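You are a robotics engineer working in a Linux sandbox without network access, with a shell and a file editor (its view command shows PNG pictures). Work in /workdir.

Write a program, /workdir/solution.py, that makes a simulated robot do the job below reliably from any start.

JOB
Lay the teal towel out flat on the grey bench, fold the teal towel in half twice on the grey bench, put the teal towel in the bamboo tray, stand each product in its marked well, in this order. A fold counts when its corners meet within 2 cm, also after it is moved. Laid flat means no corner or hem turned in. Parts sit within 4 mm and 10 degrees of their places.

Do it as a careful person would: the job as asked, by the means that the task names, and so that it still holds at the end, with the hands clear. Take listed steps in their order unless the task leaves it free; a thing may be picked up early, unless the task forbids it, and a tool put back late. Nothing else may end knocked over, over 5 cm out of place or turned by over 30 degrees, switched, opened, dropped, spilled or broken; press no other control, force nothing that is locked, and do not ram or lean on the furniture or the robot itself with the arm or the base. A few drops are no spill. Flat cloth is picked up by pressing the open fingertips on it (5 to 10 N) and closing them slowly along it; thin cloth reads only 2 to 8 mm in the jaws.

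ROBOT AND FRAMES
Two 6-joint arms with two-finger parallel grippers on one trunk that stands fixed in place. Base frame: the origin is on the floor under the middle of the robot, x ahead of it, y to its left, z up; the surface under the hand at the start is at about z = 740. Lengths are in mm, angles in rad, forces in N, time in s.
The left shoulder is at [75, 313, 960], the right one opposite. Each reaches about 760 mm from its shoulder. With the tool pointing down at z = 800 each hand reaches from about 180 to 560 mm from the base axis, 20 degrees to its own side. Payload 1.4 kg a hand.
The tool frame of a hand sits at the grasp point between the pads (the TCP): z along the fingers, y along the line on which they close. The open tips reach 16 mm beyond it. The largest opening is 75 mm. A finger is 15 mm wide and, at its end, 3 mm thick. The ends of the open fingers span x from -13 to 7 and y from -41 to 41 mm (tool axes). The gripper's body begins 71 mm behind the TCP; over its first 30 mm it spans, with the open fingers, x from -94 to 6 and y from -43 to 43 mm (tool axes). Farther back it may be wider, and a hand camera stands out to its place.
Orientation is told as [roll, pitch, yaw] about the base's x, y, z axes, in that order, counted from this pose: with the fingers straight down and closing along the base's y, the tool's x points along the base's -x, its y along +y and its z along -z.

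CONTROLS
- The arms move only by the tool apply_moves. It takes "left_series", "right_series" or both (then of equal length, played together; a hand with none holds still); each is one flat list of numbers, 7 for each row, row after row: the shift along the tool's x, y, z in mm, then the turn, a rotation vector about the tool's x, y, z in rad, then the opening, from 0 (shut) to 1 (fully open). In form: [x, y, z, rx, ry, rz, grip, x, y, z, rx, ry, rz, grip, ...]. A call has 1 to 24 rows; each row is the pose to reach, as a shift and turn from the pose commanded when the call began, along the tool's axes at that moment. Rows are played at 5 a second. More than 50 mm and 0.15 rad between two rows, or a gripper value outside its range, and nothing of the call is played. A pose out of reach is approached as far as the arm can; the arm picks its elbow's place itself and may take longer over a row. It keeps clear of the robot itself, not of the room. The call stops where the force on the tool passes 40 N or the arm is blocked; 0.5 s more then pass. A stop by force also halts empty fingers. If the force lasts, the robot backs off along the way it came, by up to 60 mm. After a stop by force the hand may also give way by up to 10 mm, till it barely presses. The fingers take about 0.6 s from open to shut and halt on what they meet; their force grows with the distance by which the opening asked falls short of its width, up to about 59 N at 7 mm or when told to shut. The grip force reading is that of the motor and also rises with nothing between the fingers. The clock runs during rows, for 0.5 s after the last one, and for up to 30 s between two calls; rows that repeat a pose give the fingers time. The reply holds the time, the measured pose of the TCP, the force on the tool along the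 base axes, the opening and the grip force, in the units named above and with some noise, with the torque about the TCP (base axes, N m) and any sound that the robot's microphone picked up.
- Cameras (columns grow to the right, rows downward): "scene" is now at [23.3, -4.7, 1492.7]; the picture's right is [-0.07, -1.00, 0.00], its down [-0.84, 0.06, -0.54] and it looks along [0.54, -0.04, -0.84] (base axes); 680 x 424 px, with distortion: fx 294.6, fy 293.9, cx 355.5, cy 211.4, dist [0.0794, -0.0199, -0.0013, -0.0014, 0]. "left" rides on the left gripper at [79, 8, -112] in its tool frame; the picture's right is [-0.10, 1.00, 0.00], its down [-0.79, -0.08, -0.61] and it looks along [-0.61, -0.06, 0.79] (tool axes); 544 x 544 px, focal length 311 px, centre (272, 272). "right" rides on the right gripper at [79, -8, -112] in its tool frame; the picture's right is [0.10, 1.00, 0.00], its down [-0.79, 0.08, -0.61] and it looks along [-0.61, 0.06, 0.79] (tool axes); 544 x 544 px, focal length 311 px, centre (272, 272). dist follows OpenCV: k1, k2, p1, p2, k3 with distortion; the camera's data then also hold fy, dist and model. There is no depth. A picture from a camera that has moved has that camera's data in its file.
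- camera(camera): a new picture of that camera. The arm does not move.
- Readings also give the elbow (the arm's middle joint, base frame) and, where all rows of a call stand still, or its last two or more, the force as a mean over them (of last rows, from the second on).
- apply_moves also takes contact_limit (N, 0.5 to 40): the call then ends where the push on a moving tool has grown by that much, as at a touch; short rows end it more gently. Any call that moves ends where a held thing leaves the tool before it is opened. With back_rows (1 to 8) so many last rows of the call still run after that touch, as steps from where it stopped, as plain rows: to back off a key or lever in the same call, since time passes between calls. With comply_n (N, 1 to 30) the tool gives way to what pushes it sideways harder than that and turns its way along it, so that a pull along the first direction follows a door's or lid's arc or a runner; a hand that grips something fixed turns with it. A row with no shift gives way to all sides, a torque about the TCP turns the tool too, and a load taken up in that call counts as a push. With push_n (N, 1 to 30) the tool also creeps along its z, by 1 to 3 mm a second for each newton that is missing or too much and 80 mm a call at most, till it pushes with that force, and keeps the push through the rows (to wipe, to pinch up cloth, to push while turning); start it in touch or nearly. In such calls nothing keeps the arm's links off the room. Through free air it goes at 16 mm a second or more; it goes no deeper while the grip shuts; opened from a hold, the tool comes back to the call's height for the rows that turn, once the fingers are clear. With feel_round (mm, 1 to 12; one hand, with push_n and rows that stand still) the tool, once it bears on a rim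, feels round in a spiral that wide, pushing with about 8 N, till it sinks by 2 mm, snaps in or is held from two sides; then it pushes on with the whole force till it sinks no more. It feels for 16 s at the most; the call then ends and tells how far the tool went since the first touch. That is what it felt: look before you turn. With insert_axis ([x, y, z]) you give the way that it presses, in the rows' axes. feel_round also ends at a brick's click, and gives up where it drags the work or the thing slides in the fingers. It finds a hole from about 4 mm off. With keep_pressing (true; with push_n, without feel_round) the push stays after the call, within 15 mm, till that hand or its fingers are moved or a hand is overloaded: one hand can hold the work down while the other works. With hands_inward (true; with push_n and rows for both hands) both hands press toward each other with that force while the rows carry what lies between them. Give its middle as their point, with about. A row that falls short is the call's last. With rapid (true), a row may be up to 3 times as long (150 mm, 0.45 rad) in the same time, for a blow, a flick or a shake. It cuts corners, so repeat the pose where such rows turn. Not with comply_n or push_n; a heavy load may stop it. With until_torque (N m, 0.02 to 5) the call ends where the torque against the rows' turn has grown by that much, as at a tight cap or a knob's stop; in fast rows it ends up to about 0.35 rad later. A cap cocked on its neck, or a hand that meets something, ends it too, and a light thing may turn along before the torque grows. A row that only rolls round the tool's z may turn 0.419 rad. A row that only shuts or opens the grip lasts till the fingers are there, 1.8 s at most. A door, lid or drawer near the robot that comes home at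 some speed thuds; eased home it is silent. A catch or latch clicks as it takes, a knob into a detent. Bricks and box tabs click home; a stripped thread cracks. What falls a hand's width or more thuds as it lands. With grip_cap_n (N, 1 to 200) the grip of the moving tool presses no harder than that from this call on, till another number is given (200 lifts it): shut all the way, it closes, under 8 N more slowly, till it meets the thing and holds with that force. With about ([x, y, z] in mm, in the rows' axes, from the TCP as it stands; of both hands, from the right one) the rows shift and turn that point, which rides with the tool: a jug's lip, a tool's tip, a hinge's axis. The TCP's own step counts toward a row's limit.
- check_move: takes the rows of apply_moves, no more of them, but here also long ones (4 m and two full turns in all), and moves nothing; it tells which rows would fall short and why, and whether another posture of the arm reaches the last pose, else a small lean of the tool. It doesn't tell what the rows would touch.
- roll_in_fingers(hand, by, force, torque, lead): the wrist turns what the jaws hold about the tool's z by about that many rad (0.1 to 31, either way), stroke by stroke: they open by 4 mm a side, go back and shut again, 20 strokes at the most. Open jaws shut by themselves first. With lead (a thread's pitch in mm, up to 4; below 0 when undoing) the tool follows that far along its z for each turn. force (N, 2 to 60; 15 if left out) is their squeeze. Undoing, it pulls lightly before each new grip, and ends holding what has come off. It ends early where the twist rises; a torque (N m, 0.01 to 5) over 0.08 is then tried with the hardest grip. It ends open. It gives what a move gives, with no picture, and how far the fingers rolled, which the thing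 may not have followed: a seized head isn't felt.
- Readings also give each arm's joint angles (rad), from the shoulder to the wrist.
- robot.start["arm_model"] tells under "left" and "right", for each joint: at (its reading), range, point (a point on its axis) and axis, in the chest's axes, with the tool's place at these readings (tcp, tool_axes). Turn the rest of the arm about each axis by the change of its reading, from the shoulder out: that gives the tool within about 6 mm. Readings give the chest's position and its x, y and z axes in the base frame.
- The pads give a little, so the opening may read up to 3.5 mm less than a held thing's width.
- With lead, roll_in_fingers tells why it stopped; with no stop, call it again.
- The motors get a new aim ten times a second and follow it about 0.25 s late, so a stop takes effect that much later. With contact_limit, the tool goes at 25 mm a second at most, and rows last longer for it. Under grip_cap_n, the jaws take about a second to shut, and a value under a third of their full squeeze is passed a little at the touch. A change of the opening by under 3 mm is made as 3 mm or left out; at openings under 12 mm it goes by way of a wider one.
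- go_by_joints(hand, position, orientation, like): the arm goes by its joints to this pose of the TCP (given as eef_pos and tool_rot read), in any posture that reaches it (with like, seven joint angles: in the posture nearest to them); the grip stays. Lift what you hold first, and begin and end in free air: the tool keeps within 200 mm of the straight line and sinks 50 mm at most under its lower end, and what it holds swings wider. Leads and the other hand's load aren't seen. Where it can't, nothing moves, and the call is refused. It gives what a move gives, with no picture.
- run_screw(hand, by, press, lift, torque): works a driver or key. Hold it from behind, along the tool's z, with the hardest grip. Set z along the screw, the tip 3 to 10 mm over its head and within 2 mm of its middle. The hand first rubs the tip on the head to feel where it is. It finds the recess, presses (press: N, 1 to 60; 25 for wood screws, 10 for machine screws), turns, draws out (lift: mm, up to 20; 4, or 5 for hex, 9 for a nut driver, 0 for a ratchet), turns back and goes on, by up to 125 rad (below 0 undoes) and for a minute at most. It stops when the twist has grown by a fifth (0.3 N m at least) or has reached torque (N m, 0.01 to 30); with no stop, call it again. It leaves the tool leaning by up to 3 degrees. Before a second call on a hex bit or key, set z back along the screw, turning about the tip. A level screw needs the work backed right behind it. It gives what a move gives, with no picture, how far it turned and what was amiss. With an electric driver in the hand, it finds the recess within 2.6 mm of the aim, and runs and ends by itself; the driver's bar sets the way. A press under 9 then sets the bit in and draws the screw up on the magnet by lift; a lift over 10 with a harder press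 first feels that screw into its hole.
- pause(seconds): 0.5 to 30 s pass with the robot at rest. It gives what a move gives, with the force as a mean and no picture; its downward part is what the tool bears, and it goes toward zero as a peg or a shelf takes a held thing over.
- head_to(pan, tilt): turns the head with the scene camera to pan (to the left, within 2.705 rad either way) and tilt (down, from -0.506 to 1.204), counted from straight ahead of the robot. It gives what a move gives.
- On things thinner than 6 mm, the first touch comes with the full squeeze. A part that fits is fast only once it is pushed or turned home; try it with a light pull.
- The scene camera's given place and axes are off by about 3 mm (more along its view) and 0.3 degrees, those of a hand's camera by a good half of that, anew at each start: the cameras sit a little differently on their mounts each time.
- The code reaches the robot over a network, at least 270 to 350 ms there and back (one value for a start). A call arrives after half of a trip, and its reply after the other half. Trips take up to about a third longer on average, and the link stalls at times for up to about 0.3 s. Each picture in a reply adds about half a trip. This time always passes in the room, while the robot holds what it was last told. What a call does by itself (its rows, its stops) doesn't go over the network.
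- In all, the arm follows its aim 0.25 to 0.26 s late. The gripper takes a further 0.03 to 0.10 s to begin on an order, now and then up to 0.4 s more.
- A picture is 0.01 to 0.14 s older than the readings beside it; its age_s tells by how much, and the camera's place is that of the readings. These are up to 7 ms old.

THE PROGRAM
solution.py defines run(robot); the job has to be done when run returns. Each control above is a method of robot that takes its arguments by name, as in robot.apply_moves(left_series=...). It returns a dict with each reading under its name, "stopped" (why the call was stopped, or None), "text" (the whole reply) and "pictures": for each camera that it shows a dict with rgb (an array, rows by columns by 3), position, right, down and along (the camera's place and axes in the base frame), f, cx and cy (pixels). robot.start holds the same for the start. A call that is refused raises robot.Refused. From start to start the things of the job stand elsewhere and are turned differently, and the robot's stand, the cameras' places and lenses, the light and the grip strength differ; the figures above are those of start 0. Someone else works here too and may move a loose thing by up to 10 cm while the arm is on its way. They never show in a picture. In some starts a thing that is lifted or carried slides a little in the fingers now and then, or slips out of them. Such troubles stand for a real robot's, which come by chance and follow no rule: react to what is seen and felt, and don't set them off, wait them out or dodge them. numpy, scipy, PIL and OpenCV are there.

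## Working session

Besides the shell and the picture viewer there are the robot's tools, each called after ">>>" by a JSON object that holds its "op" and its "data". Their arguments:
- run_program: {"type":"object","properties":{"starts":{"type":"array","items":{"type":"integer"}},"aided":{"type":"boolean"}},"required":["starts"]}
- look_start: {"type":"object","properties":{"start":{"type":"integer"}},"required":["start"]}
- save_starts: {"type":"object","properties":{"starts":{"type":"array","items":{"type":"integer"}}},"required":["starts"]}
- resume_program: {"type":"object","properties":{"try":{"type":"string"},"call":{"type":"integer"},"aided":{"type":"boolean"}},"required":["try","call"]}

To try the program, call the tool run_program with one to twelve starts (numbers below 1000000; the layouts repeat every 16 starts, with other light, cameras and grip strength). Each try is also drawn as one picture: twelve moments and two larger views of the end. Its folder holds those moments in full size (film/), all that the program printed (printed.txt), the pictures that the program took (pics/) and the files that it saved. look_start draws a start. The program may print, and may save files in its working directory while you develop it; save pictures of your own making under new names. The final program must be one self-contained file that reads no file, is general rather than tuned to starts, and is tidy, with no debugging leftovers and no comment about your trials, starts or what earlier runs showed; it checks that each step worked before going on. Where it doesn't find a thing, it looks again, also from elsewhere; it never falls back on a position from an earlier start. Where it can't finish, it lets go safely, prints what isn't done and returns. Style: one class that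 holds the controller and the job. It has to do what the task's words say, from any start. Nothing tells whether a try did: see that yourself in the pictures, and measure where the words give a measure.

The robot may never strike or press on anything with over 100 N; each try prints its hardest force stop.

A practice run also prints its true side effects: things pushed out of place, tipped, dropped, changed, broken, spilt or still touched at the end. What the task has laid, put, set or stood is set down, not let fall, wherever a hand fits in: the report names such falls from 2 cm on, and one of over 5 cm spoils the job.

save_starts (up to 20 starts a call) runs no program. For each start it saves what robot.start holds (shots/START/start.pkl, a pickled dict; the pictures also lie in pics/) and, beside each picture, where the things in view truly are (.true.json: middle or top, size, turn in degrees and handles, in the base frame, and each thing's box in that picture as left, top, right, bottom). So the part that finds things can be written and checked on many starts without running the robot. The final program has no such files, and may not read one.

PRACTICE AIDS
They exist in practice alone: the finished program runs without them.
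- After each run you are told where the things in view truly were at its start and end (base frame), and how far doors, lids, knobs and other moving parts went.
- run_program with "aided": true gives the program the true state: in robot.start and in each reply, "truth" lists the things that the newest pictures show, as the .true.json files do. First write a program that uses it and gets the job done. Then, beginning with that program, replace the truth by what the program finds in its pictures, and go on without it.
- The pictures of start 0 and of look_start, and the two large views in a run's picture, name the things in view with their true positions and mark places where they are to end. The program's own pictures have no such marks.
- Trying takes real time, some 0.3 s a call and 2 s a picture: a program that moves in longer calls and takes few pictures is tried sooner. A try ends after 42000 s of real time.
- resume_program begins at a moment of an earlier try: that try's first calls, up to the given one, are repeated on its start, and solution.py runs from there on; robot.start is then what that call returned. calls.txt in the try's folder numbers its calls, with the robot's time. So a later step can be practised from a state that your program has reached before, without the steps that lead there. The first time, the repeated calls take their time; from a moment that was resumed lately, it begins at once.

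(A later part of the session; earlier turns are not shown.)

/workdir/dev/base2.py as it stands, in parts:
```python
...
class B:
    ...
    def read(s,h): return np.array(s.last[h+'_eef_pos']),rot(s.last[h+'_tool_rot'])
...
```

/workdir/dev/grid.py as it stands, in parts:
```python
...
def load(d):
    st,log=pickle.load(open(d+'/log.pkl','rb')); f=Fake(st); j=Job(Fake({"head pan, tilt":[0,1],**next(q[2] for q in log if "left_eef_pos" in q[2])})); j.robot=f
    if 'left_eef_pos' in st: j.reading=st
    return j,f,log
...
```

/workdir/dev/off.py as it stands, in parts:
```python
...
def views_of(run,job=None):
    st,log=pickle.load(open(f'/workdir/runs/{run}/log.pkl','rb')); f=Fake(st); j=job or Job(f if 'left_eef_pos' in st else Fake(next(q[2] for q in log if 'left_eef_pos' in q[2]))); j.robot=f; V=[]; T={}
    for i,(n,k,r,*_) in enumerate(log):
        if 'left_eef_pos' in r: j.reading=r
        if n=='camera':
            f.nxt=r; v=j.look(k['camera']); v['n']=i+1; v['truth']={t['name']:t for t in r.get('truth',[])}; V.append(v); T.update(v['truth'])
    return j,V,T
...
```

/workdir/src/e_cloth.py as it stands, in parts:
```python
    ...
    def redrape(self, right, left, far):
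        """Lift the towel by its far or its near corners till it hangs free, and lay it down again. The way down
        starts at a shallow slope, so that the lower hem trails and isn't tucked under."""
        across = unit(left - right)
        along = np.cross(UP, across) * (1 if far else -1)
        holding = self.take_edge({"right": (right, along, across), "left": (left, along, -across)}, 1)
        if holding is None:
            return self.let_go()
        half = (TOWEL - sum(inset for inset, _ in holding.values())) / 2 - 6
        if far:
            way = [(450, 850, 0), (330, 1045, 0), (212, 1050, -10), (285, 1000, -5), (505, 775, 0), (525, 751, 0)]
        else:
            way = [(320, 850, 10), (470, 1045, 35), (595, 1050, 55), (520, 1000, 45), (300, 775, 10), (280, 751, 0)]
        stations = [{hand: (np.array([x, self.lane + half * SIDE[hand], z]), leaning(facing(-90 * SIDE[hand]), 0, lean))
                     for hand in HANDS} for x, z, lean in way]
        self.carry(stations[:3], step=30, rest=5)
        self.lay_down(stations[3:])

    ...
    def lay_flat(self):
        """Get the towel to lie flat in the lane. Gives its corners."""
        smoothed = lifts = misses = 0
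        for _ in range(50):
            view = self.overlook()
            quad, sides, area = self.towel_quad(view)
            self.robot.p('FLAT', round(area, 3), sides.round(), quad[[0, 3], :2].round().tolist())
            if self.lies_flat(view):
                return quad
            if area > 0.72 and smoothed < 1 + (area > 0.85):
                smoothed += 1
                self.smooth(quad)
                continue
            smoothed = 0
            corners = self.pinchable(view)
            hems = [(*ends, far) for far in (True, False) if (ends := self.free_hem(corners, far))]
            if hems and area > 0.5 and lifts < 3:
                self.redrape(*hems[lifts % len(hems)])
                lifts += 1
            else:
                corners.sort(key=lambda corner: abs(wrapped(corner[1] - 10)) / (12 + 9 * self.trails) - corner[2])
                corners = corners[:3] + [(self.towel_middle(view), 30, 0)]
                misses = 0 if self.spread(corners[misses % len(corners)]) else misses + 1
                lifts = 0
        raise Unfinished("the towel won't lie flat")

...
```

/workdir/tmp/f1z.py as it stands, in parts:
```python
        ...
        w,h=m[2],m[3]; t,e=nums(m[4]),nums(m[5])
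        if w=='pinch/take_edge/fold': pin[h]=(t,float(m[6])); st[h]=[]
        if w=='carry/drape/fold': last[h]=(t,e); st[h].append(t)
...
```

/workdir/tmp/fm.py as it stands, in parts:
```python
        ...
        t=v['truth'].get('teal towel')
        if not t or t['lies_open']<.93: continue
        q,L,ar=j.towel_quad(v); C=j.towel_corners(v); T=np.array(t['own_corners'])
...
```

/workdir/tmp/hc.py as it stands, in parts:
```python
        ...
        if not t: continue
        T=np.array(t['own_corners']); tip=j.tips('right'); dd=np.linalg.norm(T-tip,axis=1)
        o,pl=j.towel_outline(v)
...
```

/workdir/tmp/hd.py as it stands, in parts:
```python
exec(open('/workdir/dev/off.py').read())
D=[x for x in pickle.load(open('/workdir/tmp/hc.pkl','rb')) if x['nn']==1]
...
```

>>> {"op": "run_program", "data": {"starts": [174,175,176,177,178,179,180,181,182,183,184,185], "aided": true}}

```text
start 174: the program ran to its end; ended at 846 s after 325 calls; force stops 0; side effects: none; picture: runs/076_start174/film.png
truly, at the start (base frame, mm): teal towel middle [404.0, 1.0, 758.0], its own corners [[280.0, -23.0, 743.0], [403.0, -98.0, 743.0], [526.0, -28.0, 743.0], [370.0, 110.0, 743.0]], 35% lying open; grey bench top [600.0, -55.0, 740.0], turned -90.0 degrees; facial tray top [448.0, -450.0, 745.0], turned -80.0 degrees; facial caddy middle [658.0, 205.0, 750.0], turned 89.0 degrees; small cleanser bottle middle [487.0, 266.0, 792.0], turned -91.0 degrees; small toner bottle middle [486.0, 198.0, 788.0], turned -91.0 degrees; small serum bottle middle [488.0, 334.0, 781.0], turned -91.0 degrees; small mask jar middle [418.0, 199.0, 769.0], turned -91.0 degrees; small cream jar middle [420.0, 335.0, 768.0], turned -91.0 degrees; small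 eye gel vial middle [419.0, 267.0, 776.0], turned -91.0 degrees; goods board middle [453.0, 267.0, 744.0], turned -91.0 degrees
truly, at the end (base frame, mm): teal towel middle [332.0, -112.0, 752.0], its own corners [[252.0, -41.0, 748.0], [242.0, -43.0, 753.0], [261.0, -37.0, 760.0], [255.0, -43.0, 743.0]], 27% lying open; grey bench top [600.0, -55.0, 740.0], turned -90.0 degrees; facial tray top [448.0, -450.0, 745.0], turned -80.0 degrees; facial caddy middle [658.0, 205.0, 750.0], turned 89.0 degrees; small cleanser bottle middle [487.0, 266.0, 792.0], turned -91.0 degrees; small toner bottle middle [486.0, 198.0, 788.0], turned -91.0 degrees; small serum bottle middle [488.0, 334.0, 781.0], turned -91.0 degrees; small mask jar middle [418.0, 199.0, 769.0], turned -91.0 degrees; small cream jar middle [420.0, 335.0, 768.0], turned -91.0 degrees; small eye gel vial middle [419.0, 267.0, 776.0], turned -91.0 degrees; bamboo tray middle [448.0, -450.0, 751.0], turned -80.0 degrees; goods board middle [453.0, 267.0, 744.0], turned -91.0 degrees
 33 R19/4n1+L22/4 80  88  89  97  99 f1 [[7,1],[-11,1]] m11 m4| [[3,3],[26,-10],[-5,1]] 33 m38| [[3,2],[27,-12],[-1,5]] 32 m42| [[3,2],[25,-12],[0,5]] 31 m40|AGAIN 349  26 R25/5n0....-R25/5n0. 32 R21/3n1-L28/4 57 R28/5n1+L21/1+L20/4 95  97 f1 [[4,3],[-8,-2]] m11 m4| [[4,2],[10,-4],[-9,-3]] 19 m23| [[3,2],[13,-1],[-5,3]] 18 m24| [[3,2],[13,0],[-6,6]] 20 m25|AGAIN 839  25 EXC RuntimeError('long')

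start 175: the program ran to its end; ended at 767 s after 278 calls; force stops 0; side effects: none; picture: runs/076_start175/film.png
truly, at the start (base frame, mm): teal towel middle [404.0, 1.0, 758.0], its own corners [[280.0, -23.0, 743.0], [403.0, -98.0, 743.0], [526.0, -28.0, 743.0], [370.0, 110.0, 743.0]], 35% lying open; grey bench top [600.0, -55.0, 740.0], turned -90.0 degrees; facial tray top [351.0, -433.0, 745.0], turned -81.0 degrees; facial caddy middle [666.0, 118.0, 750.0], turned 67.0 degrees; small cleanser bottle middle [485.0, 246.0, 792.0], turned -91.0 degrees; small toner bottle middle [484.0, 178.0, 788.0], turned -91.0 degrees; small serum bottle middle [486.0, 314.0, 781.0], turned -91.0 degrees; small mask jar middle [416.0, 179.0, 769.0], turned -91.0 degrees; small cream jar middle [418.0, 315.0, 768.0], turned -91.0 degrees; small eye gel vial middle [417.0, 247.0, 776.0], turned -91.0 degrees; bamboo tray middle [351.0, -433.0, 751.0], turned -81.0 degrees; goods board middle [451.0, 246.0, 744.0], turned -91.0 degrees
truly, at the end (base frame, mm): teal towel middle [439.0, -192.0, 758.0], its own corners [[487.0, -227.0, 743.0], [596.0, -103.0, 770.0], [402.0, -301.0, 747.0], [306.0, -172.0, 743.0]], 39% lying open; grey bench top [600.0, -55.0, 740.0], turned -90.0 degrees; facial tray top [351.0, -433.0, 745.0], turned -81.0 degrees; facial caddy middle [666.0, 118.0, 750.0], turned 67.0 degrees; small cleanser bottle middle [485.0, 246.0, 792.0], turned -91.0 degrees; small toner bottle middle [484.0, 178.0, 788.0], turned -91.0 degrees; small serum bottle middle [486.0, 314.0, 781.0], turned -91.0 degrees; small mask jar middle [416.0, 179.0, 769.0], turned -91.0 degrees; small cream jar middle [418.0, 315.0, 768.0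], turned -91.0 degrees; small eye gel vial middle [417.0, 247.0, 776.0], turned -91.0 degrees; bamboo tray middle [351.0, -433.0, 751.0], turned -81.0 degrees; goods board middle [451.0, 246.0, 744.0], turned -91.0 degrees
 33 R17/4n1+L22/4 82  95  96 f1 [[3,-2],[-5,-8]] m12 m2| [[3,3],[10,-5],[-6,2]] 17 m23| [[3,2],[13,-5],[-2,6]] 18 m25| [[3,2],[14,-5],[-3,6]] 20 m26|AGAIN 298  26 R31/5n0...-L26/4 33 R15/4n2+L29/4 52  52 R29/4n1-L28/4 58 R16/4 32 R27/2 38 EXC RuntimeError('long')

start 176: the program ran to its end; ended at 737 s after 266 calls; force stops 0; side effects: none; picture: runs/076_start176/film.png
truly, at the start (base frame, mm): teal towel middle [404.0, 1.0, 758.0], its own corners [[280.0, -23.0, 743.0], [403.0, -98.0, 743.0], [526.0, -28.0, 743.0], [370.0, 110.0, 743.0]], 35% lying open; grey bench top [600.0, -55.0, 740.0], turned -90.0 degrees; facial tray top [399.0, -414.0, 745.0], turned -112.0 degrees; facial caddy middle [657.0, 210.0, 750.0], turned 38.0 degrees; small cleanser bottle middle [472.0, 266.0, 792.0], turned -85.0 degrees; small toner bottle middle [478.0, 199.0, 788.0], turned -85.0 degrees; small serum bottle middle [467.0, 334.0, 781.0], turned -85.0 degrees; small mask jar middle [410.0, 193.0, 769.0], turned -85.0 degrees; small cream jar middle [399.0, 329.0, 768.0], turned -85.0 degrees; small eye gel vial middle [405.0, 261.0, 776.0], turned -85.0 degrees; goods board middle [439.0, 264.0, 744.0], turned -85.0 degrees; bamboo tray middle [399.0, -414.0, 751.0], turned -112.0 degrees
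truly, at the end (base frame, mm): teal towel middle [343.0, -54.0, 747.0], its own corners [[422.0, -203.0, 743.0], [397.0, 103.0, 751.0], [401.0, 106.0, 743.0], [384.0, -206.0, 743.0]], 50% lying open; grey bench top [600.0, -55.0, 740.0], turned -90.0 degrees; facial tray top [401.0, -416.0, 745.0], turned -112.0 degrees; facial caddy middle [657.0, 210.0, 750.0], turned 38.0 degrees; small cleanser bottle middle [472.0, 266.0, 792.0], turned -85.0 degrees; small toner bottle middle [478.0, 199.0, 788.0], turned -85.0 degrees; small serum bottle middle [467.0, 334.0, 781.0], turned -85.0 degrees; small mask jar middle [410.0, 193.0, 769.0], turned -85.0 degrees; small cream jar middle [399.0, 329.0, 768.0], turned -85.0 degrees; small eye gel vial middle [405.0, 261.0, 776.0], turned -85.0 degrees; bamboo tray middle [401.0, -416.0, 751.0], turned -112.0 degrees; goods board middle [439.0, 264.0, 744.0], turned -85.0 degrees
 33 R20/5n1+L20/5 88  90  91  86  91  92 R28/3n1-L15/4 65 R29/4n1..+L18/0+L0/3 98 f1 [[7,-7],[-15,3]] m17 m13| [[11,-6],[0,-1],[-9,-10]] 20 m23| [[11,-7],[1,1],[-2,1]] 15 m19|TRAY[14,-1] [[10,-6],[1,5],[-6,1]] 17 minf|AGAIN 621  25 R31/3n1-L14/5 51  48 EXC RuntimeError('long')

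start 177: the program ran to its end; ended at 572 s after 224 calls; force stops 0; side effects: none; picture: runs/076_start177/film.png
truly, at the start (base frame, mm): teal towel middle [404.0, 1.0, 758.0], its own corners [[280.0, -23.0, 743.0], [403.0, -98.0, 743.0], [526.0, -28.0, 743.0], [370.0, 110.0, 743.0]], 35% lying open; grey bench top [600.0, -55.0, 740.0], turned -90.0 degrees; facial tray top [405.0, -368.0, 745.0], turned -71.0 degrees; facial caddy middle [634.0, 233.0, 750.0], turned 106.0 degrees; small cleanser bottle middle [462.0, 247.0, 792.0], turned -90.0 degrees; small toner bottle middle [463.0, 179.0, 788.0], turned -90.0 degrees; small serum bottle middle [461.0, 315.0, 781.0], turned -90.0 degrees; small mask jar middle [395.0, 178.0, 769.0], turned -90.0 degrees; small cream jar middle [393.0, 314.0, 768.0], turned -90.0 degrees; small eye gel vial middle [394.0, 246.0, 776.0], turned -90.0 degrees; goods board middle [428.0, 247.0, 744.0], turned -90.0 degrees; bamboo tray middle [405.0, -368.0, 751.0], turned -71.0 degrees
truly, at the end (base frame, mm): teal towel middle [377.0, -42.0, 743.0], its own corners [[534.0, -201.0, 743.0], [221.0, -195.0, 759.0], [217.0, 118.0, 743.0], [533.0, 113.0, 743.0]], 100% lying open; grey bench top [600.0, -55.0, 740.0], turned -90.0 degrees; facial tray top [405.0, -368.0, 745.0], turned -71.0 degrees; facial caddy middle [634.0, 233.0, 750.0], turned 106.0 degrees; small cleanser bottle middle [462.0, 247.0, 792.0], turned -90.0 degrees; small toner bottle middle [463.0, 179.0, 788.0], turned -90.0 degrees; small serum bottle middle [461.0, 315.0, 781.0], turned -90.0 degrees; small mask jar middle [395.0, 178.0, 769.0], turned -90.0 degrees; small cream jar middle [393.0, 314.0, 768.0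], turned -90.0 degrees; small eye gel vial middle [394.0, 246.0, 776.0], turned -90.0 degrees; bamboo tray middle [405.0, -368.0, 751.0], turned -71.0 degrees; goods board middle [428.0, 247.0, 744.0], turned -90.0 degrees
 33 R19/5n1+L21/5 93  99 f1 [[9,11],[-12,9]] m16 m4| [[8,9],[15,3],[1,-1]] 15 m18|TRAY[0,-5] [[11,10],[27,9],[19,0]] 28 m11|True 287  27 R28/4n0..-L32/3 63 R25/4n1..+L-4/5 82  84  98  100  101 FLAT 571

start 178: the program ran to its end; ended at 815 s after 283 calls; force stops 0; side effects: none; picture: runs/076_start178/film.png
truly, at the start (base frame, mm): teal towel middle [404.0, 1.0, 758.0], its own corners [[280.0, -23.0, 743.0], [403.0, -98.0, 743.0], [526.0, -28.0, 743.0], [370.0, 110.0, 743.0]], 35% lying open; grey bench top [600.0, -55.0, 740.0], turned -90.0 degrees; facial tray top [349.0, -353.0, 745.0], turned -75.0 degrees; facial caddy middle [654.0, 155.0, 750.0], turned 75.0 degrees; small cleanser bottle middle [466.0, 233.0, 792.0], turned -92.0 degrees; small toner bottle middle [464.0, 165.0, 788.0], turned -92.0 degrees; small serum bottle middle [467.0, 301.0, 781.0], turned -92.0 degrees; small mask jar middle [396.0, 167.0, 769.0], turned -92.0 degrees; small cream jar middle [400.0, 303.0, 768.0], turned -92.0 degrees; small eye gel vial middle [398.0, 235.0, 776.0], turned -92.0 degrees; goods board middle [432.0, 234.0, 744.0], turned -92.0 degrees; bamboo tray middle [349.0, -353.0, 751.0], turned -75.0 degrees
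truly, at the end (base frame, mm): teal towel middle [358.0, 23.0, 749.0], its own corners [[494.0, 104.0, 778.0], [316.0, 48.0, 776.0], [225.0, -145.0, 744.0], [481.0, -52.0, 744.0]], 72% lying open; grey bench top [600.0, -55.0, 740.0], turned -90.0 degrees; facial tray top [349.0, -353.0, 745.0], turned -75.0 degrees; facial caddy middle [654.0, 155.0, 750.0], turned 75.0 degrees; small cleanser bottle middle [466.0, 233.0, 792.0], turned -92.0 degrees; small toner bottle middle [464.0, 165.0, 788.0], turned -92.0 degrees; small serum bottle middle [467.0, 301.0, 781.0], turned -92.0 degrees; small mask jar middle [396.0, 167.0, 769.0], turned -92.0 degrees; small cream jar middle [400.0, 303.0, 768.0], turned -92.0 degrees; small eye gel vial middle [398.0, 235.0, 776.0], turned -92.0 degrees; bamboo tray middle [349.0, -353.0, 751.0], turned -75.0 degrees; goods board middle [432.0, 234.0, 744.0], turned -92.0 degrees
 33 R16/4n1+L22/4 89  98 f1 [[6,0],[-14,15]] m20 m3| [[5,2],[0,2],[-21,-4]] 27 m29| [[7,0],[5,5],[-11,2]] 18 m19|TRAY[0,1] [[5,3],[6,8],[-11,6]] 17 m20|True 307  26 R21/4n0-R29/4n0...-L8/4 61 R21/4n1..-L5/9 28 R19/75 28 R1/3n3-L6/0-R4/2n1-L2/7 27 R31/5n1.....-L-2/3 71 EXC RuntimeError('long')

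start 179: the program ran to its end; ended at 813 s after 323 calls; force stops 1, the hardest at 42 N; side effects: none; picture: runs/076_start179/film.png
truly, at the start (base frame, mm): teal towel middle [404.0, 1.0, 758.0], its own corners [[280.0, -23.0, 743.0], [403.0, -98.0, 743.0], [526.0, -28.0, 743.0], [370.0, 110.0, 743.0]], 35% lying open; grey bench top [600.0, -55.0, 740.0], turned -90.0 degrees; facial tray top [434.0, -433.0, 745.0], turned -121.0 degrees; facial caddy middle [640.0, 126.0, 750.0], turned -130.0 degrees; small cleanser bottle middle [474.0, 276.0, 792.0], turned -84.0 degrees; small toner bottle middle [482.0, 208.0, 788.0], turned -84.0 degrees; small serum bottle middle [467.0, 344.0, 781.0], turned -84.0 degrees; small mask jar middle [414.0, 201.0, 769.0], turned -84.0 degrees; small cream jar middle [399.0, 336.0, 768.0], turned -84.0 degrees; small eye gel vial middle [407.0, 268.0, 776.0], turned -84.0 degrees; goods board middle [441.0, 272.0, 744.0], turned -84.0 degrees
truly, at the end (base frame, mm): teal towel middle [314.0, -29.0, 757.0], its own corners [[267.0, 24.0, 743.0], [331.0, -25.0, 745.0], [296.0, -243.0, 754.0], [304.0, -45.0, 747.0]], 33% lying open; grey bench top [600.0, -55.0, 740.0], turned -90.0 degrees; facial tray top [434.0, -434.0, 745.0], turned -120.0 degrees; facial caddy middle [640.0, 126.0, 750.0], turned -130.0 degrees; small cleanser bottle middle [474.0, 276.0, 792.0], turned -84.0 degrees; small toner bottle middle [482.0, 208.0, 788.0], turned -84.0 degrees; small serum bottle middle [467.0, 344.0, 781.0], turned -84.0 degrees; small mask jar middle [414.0, 201.0, 769.0], turned -84.0 degrees; small cream jar middle [399.0, 336.0, 768.0], turned -84.0 degrees; small eye gel vial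 middle [407.0, 268.0, 776.0], turned -84.0 degrees; bamboo tray middle [434.0, -434.0, 751.0], turned -120.0 degrees; goods board middle [441.0, 272.0, 744.0], turned -84.0 degrees
 33 R17/5n1+L23/4 84  94  94  94  94  95  95  95  95 f1 [[12,9],[-13,11]] m19 m5| [[10,10],[8,13],[-12,-2]] 26 m30| [[10,10],[9,17],[-7,9]] 19 m21|TRAY[-6,0] [[10,10],[13,18],[-7,11]] 22 minf|AGAIN 505  26 R22/8n0.... 24 R20/3n0.-L11/5 55 R32/5n1-L19/75.-L16/1 30 EXC RuntimeError('long')

start 180: the program ran to its end; ended at 574 s after 217 calls; force stops 0; side effects: none; picture: runs/076_start180/film.png
truly, at the start (base frame, mm): teal towel middle [404.0, 1.0, 758.0], its own corners [[280.0, -23.0, 743.0], [403.0, -98.0, 743.0], [526.0, -28.0, 743.0], [370.0, 110.0, 743.0]], 35% lying open; grey bench top [600.0, -55.0, 740.0], turned -90.0 degrees; facial tray top [365.0, -434.0, 745.0], turned -77.0 degrees; facial caddy middle [647.0, 181.0, 750.0], turned 169.0 degrees; small cleanser bottle middle [468.0, 219.0, 792.0], turned -97.0 degrees; small toner bottle middle [460.0, 152.0, 788.0], turned -97.0 degrees; small serum bottle middle [477.0, 287.0, 781.0], turned -97.0 degrees; small mask jar middle [392.0, 160.0, 769.0], turned -97.0 degrees; small cream jar middle [409.0, 295.0, 768.0], turned -97.0 degrees; small eye gel vial middle [401.0, 228.0, 776.0], turned -97.0 degrees; goods board middle [435.0, 223.0, 744.0], turned -97.0 degrees; bamboo tray middle [365.0, -434.0, 751.0], turned -77.0 degrees
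truly, at the end (base frame, mm): teal towel middle [387.0, -51.0, 743.0], its own corners [[229.0, -208.0, 743.0], [222.0, 101.0, 743.0], [535.0, 107.0, 743.0], [545.0, -207.0, 743.0]], 100% lying open; grey bench top [600.0, -55.0, 740.0], turned -90.0 degrees; facial tray top [365.0, -434.0, 745.0], turned -77.0 degrees; facial caddy middle [647.0, 181.0, 750.0], turned 169.0 degrees; small cleanser bottle middle [468.0, 219.0, 792.0], turned -97.0 degrees; small toner bottle middle [460.0, 152.0, 788.0], turned -97.0 degrees; small serum bottle middle [477.0, 287.0, 781.0], turned -97.0 degrees; small mask jar middle [392.0, 160.0, 769.0], turned -97.0 degrees; small cream jar middle [409.0, 295.0, 768.0], turned -97.0 degrees; small eye gel vial middle [401.0, 228.0, 776.0], turned -97.0 degrees; bamboo tray middle [365.0, -434.0, 751.0], turned -77.0 degrees; goods board middle [435.0, 223.0, 744.0], turned -97.0 degrees
 33 R18/4n1+L31/5 82  93  94  98  100 f1 [[9,9],[-15,17]] m23 m5| [[9,8],[21,13],[7,-4]] 25 m22| [[10,5],[25,10],[19,6]] 27 m11|TRAY[18,0] [[18,4],[38,15],[31,7]] 41 m11|True 381  27 R31/4 27 R12/4n0.-L22/4 61  93  98 FLAT 573

start 181: the program ran to its end; ended at 757 s after 281 calls; force stops 0; side effects: none; picture: runs/076_start181/film.png
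truly, at the start (base frame, mm): teal towel middle [404.0, 1.0, 758.0], its own corners [[280.0, -23.0, 743.0], [403.0, -98.0, 743.0], [526.0, -28.0, 743.0], [370.0, 110.0, 743.0]], 35% lying open; grey bench top [600.0, -55.0, 740.0], turned -90.0 degrees; facial tray top [400.0, -438.0, 745.0], turned -100.0 degrees; facial caddy middle [677.0, 196.0, 750.0], turned 147.0 degrees; small cleanser bottle middle [485.0, 214.0, 792.0], turned -98.0 degrees; small toner bottle middle [476.0, 147.0, 788.0], turned -98.0 degrees; small serum bottle middle [495.0, 282.0, 781.0], turned -98.0 degrees; small mask jar middle [408.0, 157.0, 769.0], turned -98.0 degrees; small cream jar middle [427.0, 291.0, 768.0], turned -98.0 degrees; small eye gel vial middle [418.0, 224.0, 776.0], turned -98.0 degrees; goods board middle [452.0, 219.0, 744.0], turned -98.0 degrees; bamboo tray middle [400.0, -438.0, 751.0], turned -100.0 degrees
truly, at the end (base frame, mm): teal towel middle [384.0, -52.0, 746.0], its own corners [[264.0, -230.0, 743.0], [305.0, 57.0, 748.0], [478.0, 131.0, 766.0], [566.0, -164.0, 743.0]], 87% lying open; grey bench top [600.0, -55.0, 740.0], turned -90.0 degrees; facial tray top [400.0, -438.0, 745.0], turned -100.0 degrees; facial caddy middle [677.0, 196.0, 750.0], turned 147.0 degrees; small cleanser bottle middle [485.0, 214.0, 792.0], turned -98.0 degrees; small toner bottle middle [476.0, 147.0, 788.0], turned -98.0 degrees; small serum bottle middle [495.0, 282.0, 781.0], turned -98.0 degrees; small mask jar middle [408.0, 157.0, 769.0], turned -98.0 degrees; small cream jar middle [427.0, 291.0, 768.0], turned -98.0 degrees; small eye gel vial middle [418.0, 224.0, 776.0], turned -98.0 degrees; bamboo tray middle [400.0, -438.0, 751.0], turned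 -100.0 degrees; goods board middle [452.0, 219.0, 744.0], turned -98.0 degrees
 34 R19/5n1+L21/4 80  92  93  100  101 f1 [[8,0],[-10,0]] m11 m3| [[7,1],[-13,3],[-31,6]] 39 m44| [[7,-1],[-12,4],[-21,10]] 30 m36| [[7,-1],[-11,4],[-20,9]] 28 m33|AGAIN 380  25 R24/4n0.-L14/4 77  77 R31/2n1-L17/75-L10/75-L20/4 47 R27/3 68  96  98  99  87 EXC RuntimeError('long')

start 182: the program ran to its end; ended at 438 s after 170 calls; force stops 0; side effects: none; picture: runs/076_start182/film.png
truly, at the start (base frame, mm): teal towel middle [404.0, 1.0, 758.0], its own corners [[280.0, -23.0, 743.0], [403.0, -98.0, 743.0], [526.0, -28.0, 743.0], [370.0, 110.0, 743.0]], 35% lying open; grey bench top [600.0, -55.0, 740.0], turned -90.0 degrees; facial tray top [407.0, -380.0, 745.0], turned -73.0 degrees; facial caddy middle [656.0, 152.0, 750.0], turned 155.0 degrees; small cleanser bottle middle [472.0, 240.0, 792.0], turned -99.0 degrees; small toner bottle middle [461.0, 173.0, 788.0], turned -99.0 degrees; small serum bottle middle [482.0, 307.0, 781.0], turned -99.0 degrees; small mask jar middle [394.0, 183.0, 769.0], turned -99.0 degrees; small cream jar middle [415.0, 318.0, 768.0], turned -99.0 degrees; small eye gel vial middle [405.0, 250.0, 776.0], turned -99.0 degrees; goods board middle [438.0, 245.0, 744.0], turned -99.0 degrees; bamboo tray middle [407.0, -380.0, 751.0], turned -73.0 degrees
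truly, at the end (base frame, mm): teal towel middle [380.0, -50.0, 743.0], its own corners [[215.0, 100.0, 743.0], [531.0, 110.0, 749.0], [540.0, -204.0, 749.0], [224.0, -209.0, 743.0]], 100% lying open; grey bench top [600.0, -55.0, 740.0], turned -90.0 degrees; facial tray top [407.0, -380.0, 745.0], turned -73.0 degrees; facial caddy middle [656.0, 152.0, 750.0], turned 155.0 degrees; small cleanser bottle middle [472.0, 240.0, 792.0], turned -99.0 degrees; small toner bottle middle [461.0, 173.0, 788.0], turned -99.0 degrees; small serum bottle middle [482.0, 307.0, 781.0], turned -99.0 degrees; small mask jar middle [394.0, 183.0, 769.0], turned -99.0 degrees; small cream jar middle [415.0, 318.0, 768.0], turned -99.0 degrees; small eye gel vial middle [405.0, 250.0, 776.0], turned -99.0 degrees; bamboo tray middle [407.0, -380.0, 751.0], turned -73.0 degrees; goods board middle [438.0, 245.0, 744.0], turned -99.0 degrees
 33 R19/5n1+L21/4 91  97 f1 [[9,-11],[-18,11]] m23 m16| [[10,-5],[10,-2],[0,-12]] 14 m13|TRAY[1,0] [[7,-5],[6,1],[-8,-5]] 15 m16|True 280  26 R31/4n0-R26/4n0.-L14/5 50  98  100 FLAT 437

start 183: the program ran to its end; ended at 726 s after 271 calls; force stops 1, the hardest at 40 N; side effects: none; picture: runs/076_start183/film.png
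truly, at the start (base frame, mm): teal towel middle [404.0, 1.0, 758.0], its own corners [[280.0, -23.0, 743.0], [403.0, -98.0, 743.0], [526.0, -28.0, 743.0], [370.0, 110.0, 743.0]], 35% lying open; grey bench top [600.0, -55.0, 740.0], turned -90.0 degrees; facial tray top [343.0, -437.0, 745.0], turned -107.0 degrees; facial caddy middle [676.0, 226.0, 750.0], turned -130.0 degrees; small cleanser bottle middle [478.0, 211.0, 792.0], turned -97.0 degrees; small toner bottle middle [470.0, 144.0, 788.0], turned -97.0 degrees; small serum bottle middle [494.0, 354.0, 773.0], turned -131.0 degrees; small mask jar middle [402.0, 152.0, 769.0], turned -97.0 degrees; small cream jar middle [418.0, 287.0, 768.0], turned -97.0 degrees; small eye gel vial middle [410.0, 219.0, 776.0], turned -97.0 degrees; bamboo tray middle [343.0, -437.0, 751.0], turned -107.0 degrees; goods board middle [444.0, 215.0, 744.0], turned -97.0 degrees
truly, at the end (base frame, mm): teal towel middle [404.0, -64.0, 744.0], its own corners [[562.0, 92.0, 743.0], [262.0, 83.0, 752.0], [259.0, -219.0, 748.0], [544.0, -227.0, 743.0]], 94% lying open; grey bench top [600.0, -55.0, 740.0], turned -90.0 degrees; facial tray top [343.0, -437.0, 745.0], turned -107.0 degrees; facial caddy middle [676.0, 226.0, 750.0], turned -130.0 degrees; small cleanser bottle middle [478.0, 211.0, 792.0], turned -97.0 degrees; small toner bottle middle [470.0, 144.0, 788.0], turned -97.0 degrees; small serum bottle middle [494.0, 354.0, 773.0], turned -131.0 degrees; small mask jar middle [402.0, 152.0, 769.0], turned -97.0 degrees; small cream jar middle [418.0, 287.0, 768.0], turned -97.0 degrees; small eye gel vial middle [410.0, 219.0, 776.0], turned -97.0 degrees; bamboo tray middle [343.0, -437.0, 751.0],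 turned -107.0 degrees; goods board middle [444.0, 215.0, 744.0], turned -97.0 degrees
 33 R19/4n1+L30/4 80  88  90  94  97  98  93  98 f1 [[5,0],[-16,0]] m19 m4| [[6,1],[4,-10],[-14,-8]] 21 m25| [[7,0],[6,-6],[-6,0]] 13 m15|TRAY[-2,1] [[5,1],[10,-2],[-10,0]] 20 m23|AGAIN 492  26 R31/5n0...+L19/75-L9/4 38 R21/4n1.+L26/4 58  91 EXC RuntimeError('long')

start 184: the program ran to its end; ended at 718 s after 291 calls; force stops 1, the hardest at 43 N; side effects: facial teal towel on the floor; picture: runs/076_start184/film.png
truly, at the start (base frame, mm): teal towel middle [404.0, 1.0, 758.0], its own corners [[280.0, -23.0, 743.0], [403.0, -98.0, 743.0], [526.0, -28.0, 743.0], [370.0, 110.0, 743.0]], 35% lying open; grey bench top [600.0, -55.0, 740.0], turned -90.0 degrees; facial tray top [355.0, -404.0, 745.0], turned -66.0 degrees; facial caddy middle [671.0, 267.0, 750.0], turned -167.0 degrees; small cleanser bottle middle [465.0, 250.0, 792.0], turned -95.0 degrees; small toner bottle middle [458.0, 182.0, 788.0], turned -95.0 degrees; small serum bottle middle [471.0, 318.0, 781.0], turned -95.0 degrees; small mask jar middle [391.0, 189.0, 769.0], turned -95.0 degrees; small cream jar middle [403.0, 324.0, 768.0], turned -95.0 degrees; small eye gel vial middle [397.0, 256.0, 776.0], turned -95.0 degrees; goods board middle [431.0, 253.0, 744.0], turned -95.0 degrees; bamboo tray middle [355.0, -404.0, 751.0], turned -66.0 degrees
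truly, at the end (base frame, mm): teal towel middle [139.0, 230.0, 35.0], its own corners [[242.0, 390.0, 3.0], [206.0, 110.0, 52.0], [176.0, 154.0, 56.0], [23.0, 237.0, 11.0]], 43% lying open; grey bench top [600.0, -55.0, 740.0], turned -90.0 degrees; facial tray top [355.0, -404.0, 745.0], turned -66.0 degrees; facial caddy middle [671.0, 267.0, 750.0], turned -167.0 degrees; small cleanser bottle middle [465.0, 250.0, 792.0], turned -95.0 degrees; small toner bottle middle [458.0, 182.0, 788.0], turned -95.0 degrees; small serum bottle middle [471.0, 318.0, 781.0], turned -95.0 degrees; small mask jar middle [391.0, 189.0, 769.0], turned -95.0 degrees; small cream jar middle [403.0, 324.0, 768.0], turned -95.0 degrees; small eye gel vial middle [397.0, 256.0, 776.0], turned -95.0 degrees; bamboo tray middle [355.0, -404.0, 751.0], turned -66.0 degrees; goods board middle [431.0, 253.0, 744.0], turned -95.0 degrees
 33 R20/4n1+L26/4 86  96 f1 [[-1,-6],[-8,-8]] m14 m8| [[0,-3],[4,-17],[-12,-8]] 18 m20|TRAY[2,0] [[0,-3],[10,-16],[-9,-4]] 23 m26|AGAIN 275  26 R26/5n1...-L16/7 54  97 f1 [[7,3],[-13,-2]] m14 m2| [[8,7],[9,7],[-12,0]] 22 m26| [[7,5],[10,6],[-8,5]] 18 m22|TRAY[1,7] [[5,6],[11,7],[-13,10]] 25 m27|AGAIN 617  26 R28/5n0-L10/1EXC Unfinished("the towel isn't to be seen")

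start 185: the program ran to its end; ended at 752 s after 266 calls; force stops 2, the hardest at 42 N; side effects: none; picture: runs/076_start185/film.png
truly, at the start (base frame, mm): teal towel middle [404.0, -49.0, 758.0], its own corners [[280.0, -73.0, 743.0], [403.0, -148.0, 743.0], [526.0, -78.0, 743.0], [370.0, 60.0, 743.0]], 35% lying open; grey bench top [600.0, -105.0, 740.0], turned -90.0 degrees; facial tray top [383.0, -418.0, 745.0], turned -87.0 degrees; facial caddy middle [637.0, 104.0, 750.0], turned -6.0 degrees; small cleanser bottle middle [482.0, 204.0, 792.0], turned -89.0 degrees; small toner bottle middle [483.0, 136.0, 788.0], turned -89.0 degrees; small serum bottle middle [480.0, 272.0, 781.0], turned -89.0 degrees; small mask jar middle [415.0, 135.0, 769.0], turned -89.0 degrees; small cream jar middle [412.0, 271.0, 768.0], turned -89.0 degrees; small eye gel vial middle [414.0, 203.0, 776.0], turned -89.0 degrees; goods board middle [448.0, 204.0, 744.0], turned -89.0 degrees; bamboo tray middle [383.0, -418.0, 751.0], turned -87.0 degrees
truly, at the end (base frame, mm): teal towel middle [379.0, -145.0, 747.0], its own corners [[552.0, -39.0, 743.0], [426.0, -292.0, 743.0], [375.0, -252.0, 744.0], [258.0, 23.0, 743.0]], 71% lying open; grey bench top [600.0, -105.0, 740.0], turned -90.0 degrees; facial tray top [383.0, -418.0, 745.0], turned -87.0 degrees; facial caddy middle [637.0, 104.0, 750.0], turned -6.0 degrees; small cleanser bottle middle [482.0, 204.0, 792.0], turned -89.0 degrees; small toner bottle middle [483.0, 136.0, 788.0], turned -89.0 degrees; small serum bottle middle [480.0, 272.0, 781.0], turned -89.0 degrees; small mask jar middle [415.0, 135.0, 769.0], turned -89.0 degrees; small cream jar middle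 [412.0, 271.0, 768.0], turned -89.0 degrees; small eye gel vial middle [414.0, 203.0, 776.0], turned -89.0 degrees; bamboo tray middle [383.0, -418.0, 751.0], turned -87.0 degrees; goods board middle [448.0, 204.0, 744.0], turned -89.0 degrees
 33 R17/5n1+L28/4 78  88  89  97  99 f1 [[8,-7],[-30,-5]] m32AGAIN 291  51 R29/3n0..-R25/2n0-L8/8 51 R19/2n0....-L-8/5 81  84 R31/4n1...... 32 R10/6n0..+L28/5 80  82  69 EXC RuntimeError('long')
```

```bash
cd /workdir && tail -32 runs/076_start184/out.txt | cut -c1-210; cat > tmp/f2s.py <<'E'
exec(open('/workdir/dev/off.py').read())
import re
def fmt(x): return str(np.round(x).astype(int).tolist()).replace(' ','')
for d in sorted(glob.glob('/workdir/runs/%s*'%sys.argv[1])):
    st,log=pickle.load(open(d+'/log.pkl','rb')); seq=[]; on=0
    for n,k,r,state,where,i in log:
        if n!='camera': continue
        t={t['name']:t for t in r.get('truth',[])}.get('teal towel')
        if not t: continue
        c=np.array(t['own_corners']); w='/'.join(where)
        if 'take_edge/fold' in w and .4<t['lies_open']<.6 and not on:
            r_=np.argsort(c[:,0]); N=sorted(r_[:2],key=lambda i:c[i,2]); F=sorted(r_[2:],key=lambda i:c[i,2]); o=[N[0],N[1],F[1],F[0]]; on=1; seq=[]
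            A,B,C,D=c[o]; seq.append('pre'+fmt(((C-D)*[1,1,1])[:2]))
        elif on and k['camera']!='left':
            A,B,C,D=c[o]
            if 'take_edge' in w: continue
            seq.append(fmt((C-A)*[-1,1,1])+fmt((D-A)*[-1,1,1]))
            if 'overlook' in w: on=0; print(d[-3:],*seq)
E
python3 tmp/f2s.py 076
```

```text
284 705.3 carry/lay_down/spread r tips [190.4 125.3 926. ] err [-108.7  300.7  174.3] [-1.  -3.5  6.4] F [4.2, 15.2, 4.4] gap 1.8
     >> ["right hand out of reach, approached as far as the arm can: row 1 (row 1: the arm would meet the robot's body; short by 16.0 mm and 0.0 rad)"]
285 707.0 set_opening/let_go/lay_down l tips [306.  474.2 945.9] err [26.2 56.2  1.3] [13.6 -6.8 -3.1] F [-0.4, -0.8, -1.0] gap 45.3
285 707.0 set_opening/let_go/lay_down r tips [137.2  43.5 871.8] err [-50.3 -77.8 -51.5] [-20.2  14.3   0.7] F [4.9, 6.0, 2.4] gap 44.4
286 708.6 carry/rise/let_go l tips [ 332.7  519.2 1025.2] err [24.7 41.1 18.5] [15.2 -7.  -3.5] F [-3.0, -2.9, -4.9] gap 45.3
286 708.6 carry/rise/let_go r tips [ 81.3 -45.3 917.7] err [-52.2 -83.6 -11.1] [-25.3  17.8   0.7] F [2.0, 1.8, 0.4] gap 44.5
287 710.9 carry/travel/park l tips [ 322.3  523.3 1006.4] err [59.3 49.4 61.6] [ 14.8 -10.4  -3.9] F [-2.8, -2.8, -2.5] gap 45.3
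287 710.9 carry/travel/park r tips [ 129.7 -189.   975.1] err [-125.9  277.8   30.2] [17.6 10.4 46. ] F [-3.2, 0.3, -3.6] gap 44.5
     >> ['right hand out of reach, approached as far as the arm can: row 6 (row 6: joint 4 at its end (1 is at the shoulder); short by 3.0 mm and 0.0 rad)']
288 712.5 shift/travel/park l tips [ 342.2  538.7 1032.6] err [-0.8  0.3  1.2] [ 0.4 -0.4  0.2] F [-2.0, -1.1, -2.2] gap 45.3
289 713.6 shift/travel/park r tips [ 132.1 -188.6  976.7] err [-42.7  15.3 -23.4] [ 0.3 -0.3  0.1] F [-3.0, -1.5, -3.7] gap 44.5
     >> ['right hand out of reach, approached as far as the arm can: row 1 (row 1: joint 4 at its end (1 is at the shoulder); short by 11.0 mm and 0.0 rad)']
290 717.1 carry/travel/park l tips [259.3 471.8 944.1] err [-0.7  1.7  0.1] [ 0.3  0.  -0.1] F [2.2, 1.0, 1.2] gap 45.3
290 717.1 carry/travel/park r tips [ 259.8 -468.8  944. ] err [-0.2  1.1 -0. ] [0.4 0.1 0.3] F [-1.3, 1.4, -0.6] gap 44.5
291 cam scene look/overlook/lay_flat [[242, 390, 3], [206, 110, 52], [176, 154, 56], [23, 237, 11]] 99.0 0.43
Traceback (most recent call last):
  File "solution.py", line 1862, in run
    try: main(j,spy)
         ~~~~^^^^^^^
  File "solution.py", line 1904, in main
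    j.calibrate(); s.mark('cal'); print(j.do_towel(),int(j.reading['clock']),end=' '); s.mark('stowed')
                                        ~~~~~~~~~~^^
  File "solution.py", line 1786, in do_towel
    self.fold_twice(self.lay_flat(), limit + 1)
                    ~~~~~~~~~~~~~^^
  File "solution.py", line 1257, in lay_flat
    quad, sides, area = self.towel_quad(view)
                        ~~~~~~~~~~~~~~~^^^^^^
  File "solution.py", line 832, in towel_quad
    raise Unfinished("the towel isn't to be seen")
<run_path>.Unfinished: the towel isn't to be seen

174 pre[-10,2] [-84,-1,86][-85,-5,69] [-33,-4,54][-38,-8,44] [-12,-17,29][-19,-21,22] [26,-10,-1][-5,1,17]
174 pre[-5,-2] [-80,-24,102][-81,-28,80] [-35,-19,69][-43,-23,50] [-10,-27,37][-23,-32,23] [10,-3,8][-9,-4,17]
175 pre[-7,-8] [-74,-13,96][-76,-14,84] [-36,-5,64][-42,-6,54] [-11,-9,33][-20,-11,25] [11,-3,11][-6,1,15]
176 pre[-14,3] [-92,-26,96][-95,-28,70] [-38,-10,63][-48,-12,40] [-16,-14,39][-32,-18,21] [0,-1,14][-10,-9,31]
177 pre[-12,11] [-70,6,89][-74,-2,74] [-24,-2,56][-32,-10,45] [-11,0,33][-22,-9,23] [14,5,20][1,-1,22]
178 pre[-13,14] [-86,0,69][-88,-12,69] [-39,1,39][-41,-10,39] [-25,-3,17][-26,-15,17] [0,2,23][-20,-7,18]
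179 pre[-11,13] [-83,-2,96][-83,-11,76] [-25,-10,64][-32,-19,46] [-11,-7,41][-23,-18,28] [6,14,9][-12,-4,21]
180 pre[-13,18] [-79,13,88][-78,-12,81] [-29,11,56][-30,-15,51] [-15,17,31][-18,-9,29] [19,16,10][8,-3,19]
181 pre[-9,1] [-94,1,90][-96,4,77] [-33,-6,59][-44,-2,45] [-13,-9,27][-31,-5,14] [-13,1,13][-32,1,18]
182 pre[-17,12] [-78,-19,86][-79,-31,73] [-31,-7,55][-36,-20,44] [-18,-4,29][-27,-17,22] [10,-1,12][1,-12,20]
183 pre[-16,2] [-83,11,89][-103,-10,65] [-29,-6,56][-55,-27,45] [5,-10,13][-13,-9,36]
184 pre[-5,-11] [-85,3,81][-85,10,76] [-44,-11,54][-45,-4,51] [-21,-16,23][-24,-9,22] [4,-17,7][-12,-8,16]
184 pre[-12,-2] [-88,-7,100][-89,-10,79] [-32,-4,69][-39,-8,49] [-7,-6,39][-19,-10,23] [9,7,11][-12,0,18]
```

```bash
cd /workdir && grep -n -A40 "^272 " runs/076_start184/out.txt | head -34 | cut -c1-230; grep -h ">>" runs/076*/out.txt | sed 's/[0-9.]\+/N/g' | cut -c1-170 | sort | uniq -c | sort -rn | head -20
```

```text
439:272 670.5 pinch/take_corner/spread l tips [523.7 -61.3 744. ] err [ 5.6 -2.7 14.3] [-0.5 -1.6  0. ] F [-1.3, 0.5, 4.3] gap 1.3
440-273 671.9 carry/rise/take_corner l tips [521.3 -60.6 783.2] err [-2.3  0.6 -5.8] [ 0.5  0.2 -0.3] F [-1.8, 0.6, -1.0] gap 1.3
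441-HOLD left 273 10 1.3
442-274 677.5 carry/hang_out/spread l tips [ 526.6   60.3 1043.5] err [-3.2 -8.8 -1.5] [-1.6  0.6 -0.9] F [-2.7, -0.6, -2.2] gap 1.2
443-274 677.5 carry/hang_out/spread r tips [ 524.  -179.6 1043.3] err [-5.7  9.3 -1.7] [2.1 1.1 1.3] F [-7.5, 0.6, -6.4] gap 2.4
444-275 680.7 carry/travel/park l tips [ 386.7  254.2 1006. ] err [ 120.4 -207.6   58.2] [-28.5 -28.4 -13.9] F [2.1, -5.0, 0.8] gap 1.3
445-     >> ['stopped in row 12 (left hand): the force on the tool passed its limit at 43 N (the readings are from after the stop); the commanded pose is now the measured one']
446-276 682.4 shift/travel/park l tips [ 356.2  262.6 1029.5] err [-0.3 -6.6 -1.3] [ 0.7  0.2 -1.4] F [1.2, -8.6, -2.1] gap 1.3
447-277 685.7 carry/travel/park l tips [281.8 340.2 988.2] err [  19.6 -122.    42. ] [-29.7  -6.6   7.2] F [3.2, -3.8, 2.1] gap 1.2
448-     >> ['stopped in row 11 (left hand): the arm was blocked; the commanded pose is now the measured one']
449-278 687.5 shift/travel/park l tips [ 326.2  356.1 1009.5] err [-0.5  0.4 -3.4] [ 2.2 -0.5 -2. ] F [-1.0, -5.3, -0.5] gap 1.2
450-279 690.6 carry/travel/park l tips [266.4 402.9 954.8] err [  5.8 -63.   10.3] [-14.8  -1.6   1.9] F [6.8, -22.2, 6.6] gap 1.3
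451-280 692.5 shift/travel/park l tips [303.  417.3 980.3] err [ -2.  -64.2  10.9] [-12.9  -0.    0.6] F [-0.3, -21.6, 2.5] gap 1.3
452-281 698.2 carry/drape/trail r tips [ 292.3  148.4 1179.5] err [-188.1  149.    67.3] [29.9 15.4 41.9] F [-8.6, 10.3, -17.2] gap 1.8
453-282 703.1 carry/drape/trail r tips [197.7 141.7 944.7] err [-100.   338.6  162.6] [ 55.4 -19.   52.4] F [4.7, 18.9, 6.7] gap 1.8
454-     >> ["right hand out of reach, approached as far as the arm can: row 20 (row 20: the arm would meet the robot's body; short by 17.0 mm and 0.017 rad)"]
455-283 704.2 carry/lay_down/spread l tips [276.2 420.4 959.4] err [-21.9 351.1 198.3] [-10.2   7.7   0.7] F [2.4, -11.8, -1.1] gap 1.5
456-283 704.2 carry/lay_down/spread r tips [194.3 130.9 931.5] err [-101.   293.3  171.8] [ 0.6 -4.3  6. ] F [4.6, 18.0, 4.4] gap 1.8
457-     >> ["right hand out of reach, approached as far as the arm can: row 1 (row 1: the arm would meet the robot's body; short by 13.0 mm and 0.0 rad)"]
458-284 705.3 carry/lay_down/spread l tips [277.9 414.2 944.8] err [-20.2 361.5 192.5] [-8.3  6.9  0.3] F [-0.1, -12.8, -1.5] gap 1.5
459-284 705.3 carry/lay_down/spread r tips [190.4 125.3 926. ] err [-108.7  300.7  174.3] [-1.  -3.5  6.4] F [4.2, 15.2, 4.4] gap 1.8
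460-     >> ["right hand out of reach, approached as far as the arm can: row 1 (row 1: the arm would meet the robot's body; short by 16.0 mm and 0.0 rad)"]
461-285 707.0 set_opening/let_go/lay_down l tips [306.  474.2 945.9] err [26.2 56.2  1.3] [13.6 -6.8 -3.1] F [-0.4, -0.8, -1.0] gap 45.3
462-285 707.0 set_opening/let_go/lay_down r tips [137.2  43.5 871.8] err [-50.3 -77.8 -51.5] [-20.2  14.3   0.7] F [4.9, 6.0, 2.4] gap 44.4
463-286 708.6 carry/rise/let_go l tips [ 332.7  519.2 1025.2] err [24.7 41.1 18.5] [15.2 -7.  -3.5] F [-3.0, -2.9, -4.9] gap 45.3
464-286 708.6 carry/rise/let_go r tips [ 81.3 -45.3 917.7] err [-52.2 -83.6 -11.1] [-25.3  17.8   0.7] F [2.0, 1.8, 0.4] gap 44.5
465-287 710.9 carry/travel/park l tips [ 322.3  523.3 1006.4] err [59.3 49.4 61.6] [ 14.8 -10.4  -3.9] F [-2.8, -2.8, -2.5] gap 45.3
466-287 710.9 carry/travel/park r tips [ 129.7 -189.   975.1] err [-125.9  277.8   30.2] [17.6 10.4 46. ] F [-3.2, 0.3, -3.6] gap 44.5
467-     >> ['right hand out of reach, approached as far as the arm can: row 6 (row 6: joint 4 at its end (1 is at the shoulder); short by 3.0 mm and 0.0 rad)']
468-288 712.5 shift/travel/park l tips [ 342.2  538.7 1032.6] err [-0.8  0.3  1.2] [ 0.4 -0.4  0.2] F [-2.0, -1.1, -2.2] gap 45.3
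469-289 713.6 shift/travel/park r tips [ 132.1 -188.6  976.7] err [-42.7  15.3 -23.4] [ 0.3 -0.3  0.1] F [-3.0, -1.5, -3.7] gap 44.5
470-     >> ['right hand out of reach, approached as far as the arm can: row 1 (row 1: joint 4 at its end (1 is at the shoulder); short by 11.0 mm and 0.0 rad)']
471-290 717.1 carry/travel/park l tips [259.3 471.8 944.1] err [-0.7  1.7  0.1] [ 0.3  0.  -0.1] F [2.2, 1.0, 1.2] gap 45.3
472-290 717.1 carry/travel/park r tips [ 259.8 -468.8  944. ] err [-0.2  1.1 -0. ] [0.4 0.1 0.3] F [-1.3, 1.4, -0.6] gap 44.5
     22      >> ["left hand out of reach, approached as far as the arm can: row N (row N: the arm would meet the robot's body; short by N mm and N rad)"]
     16      >> ['left hand out of reach, approached as far as the arm can: row N (row N: the arm would meet the other arm; short by N mm and N rad)']
     13      >> ['stopped in row N (right hand): the held thing left the tool; the commanded pose is now the measured one']
     11      >> ["right hand out of reach, approached as far as the arm can: row N (row N: the arm would meet the robot's body; short by N mm and N rad)"]
      6      >> ['stopped in row N (left hand): the held thing left the tool; the commanded pose is now the measured one']
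      3      >> ['stopped in row N (right hand): the force on the tool passed its limit at N N (the readings are from after the stop); the commanded pose is now the measured one'
      3      >> ['right hand out of reach, approached as far as the arm can: row N (row N: joint N at its end (N is at the shoulder); short by N mm and N rad)']
      2      >> ['stopped in row N (left hand): the force on the tool passed its limit at N N (the readings are from after the stop); the commanded pose is now the measured one']
      2      >> ['stopped in row N (left hand): the arm was blocked (arm near the other arm); the commanded pose is now the measured one']
      2      >> ["stopped in row N (left hand): the arm was blocked (arm near the robot's body); the commanded pose is now the measured one"]
      1      >> ['stopped in row N (left hand): the arm was blocked; the commanded pose is now the measured one']
      1      >> ['left hand out of reach, approached as far as the arm can: row N (row N: the arm would meet the other arm; short by N mm and N rad)', 'the left wrist leant on so
      1      >> ['left hand out of reach, approached as far as the arm can: row N (row N: the arm is stretched; short by N mm and N rad)']
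      1      >> ["left hand out of reach, approached as far as the arm can: row N (row N: the arm would meet the robot's body; short by N mm and N rad)", "right hand out of reach
```

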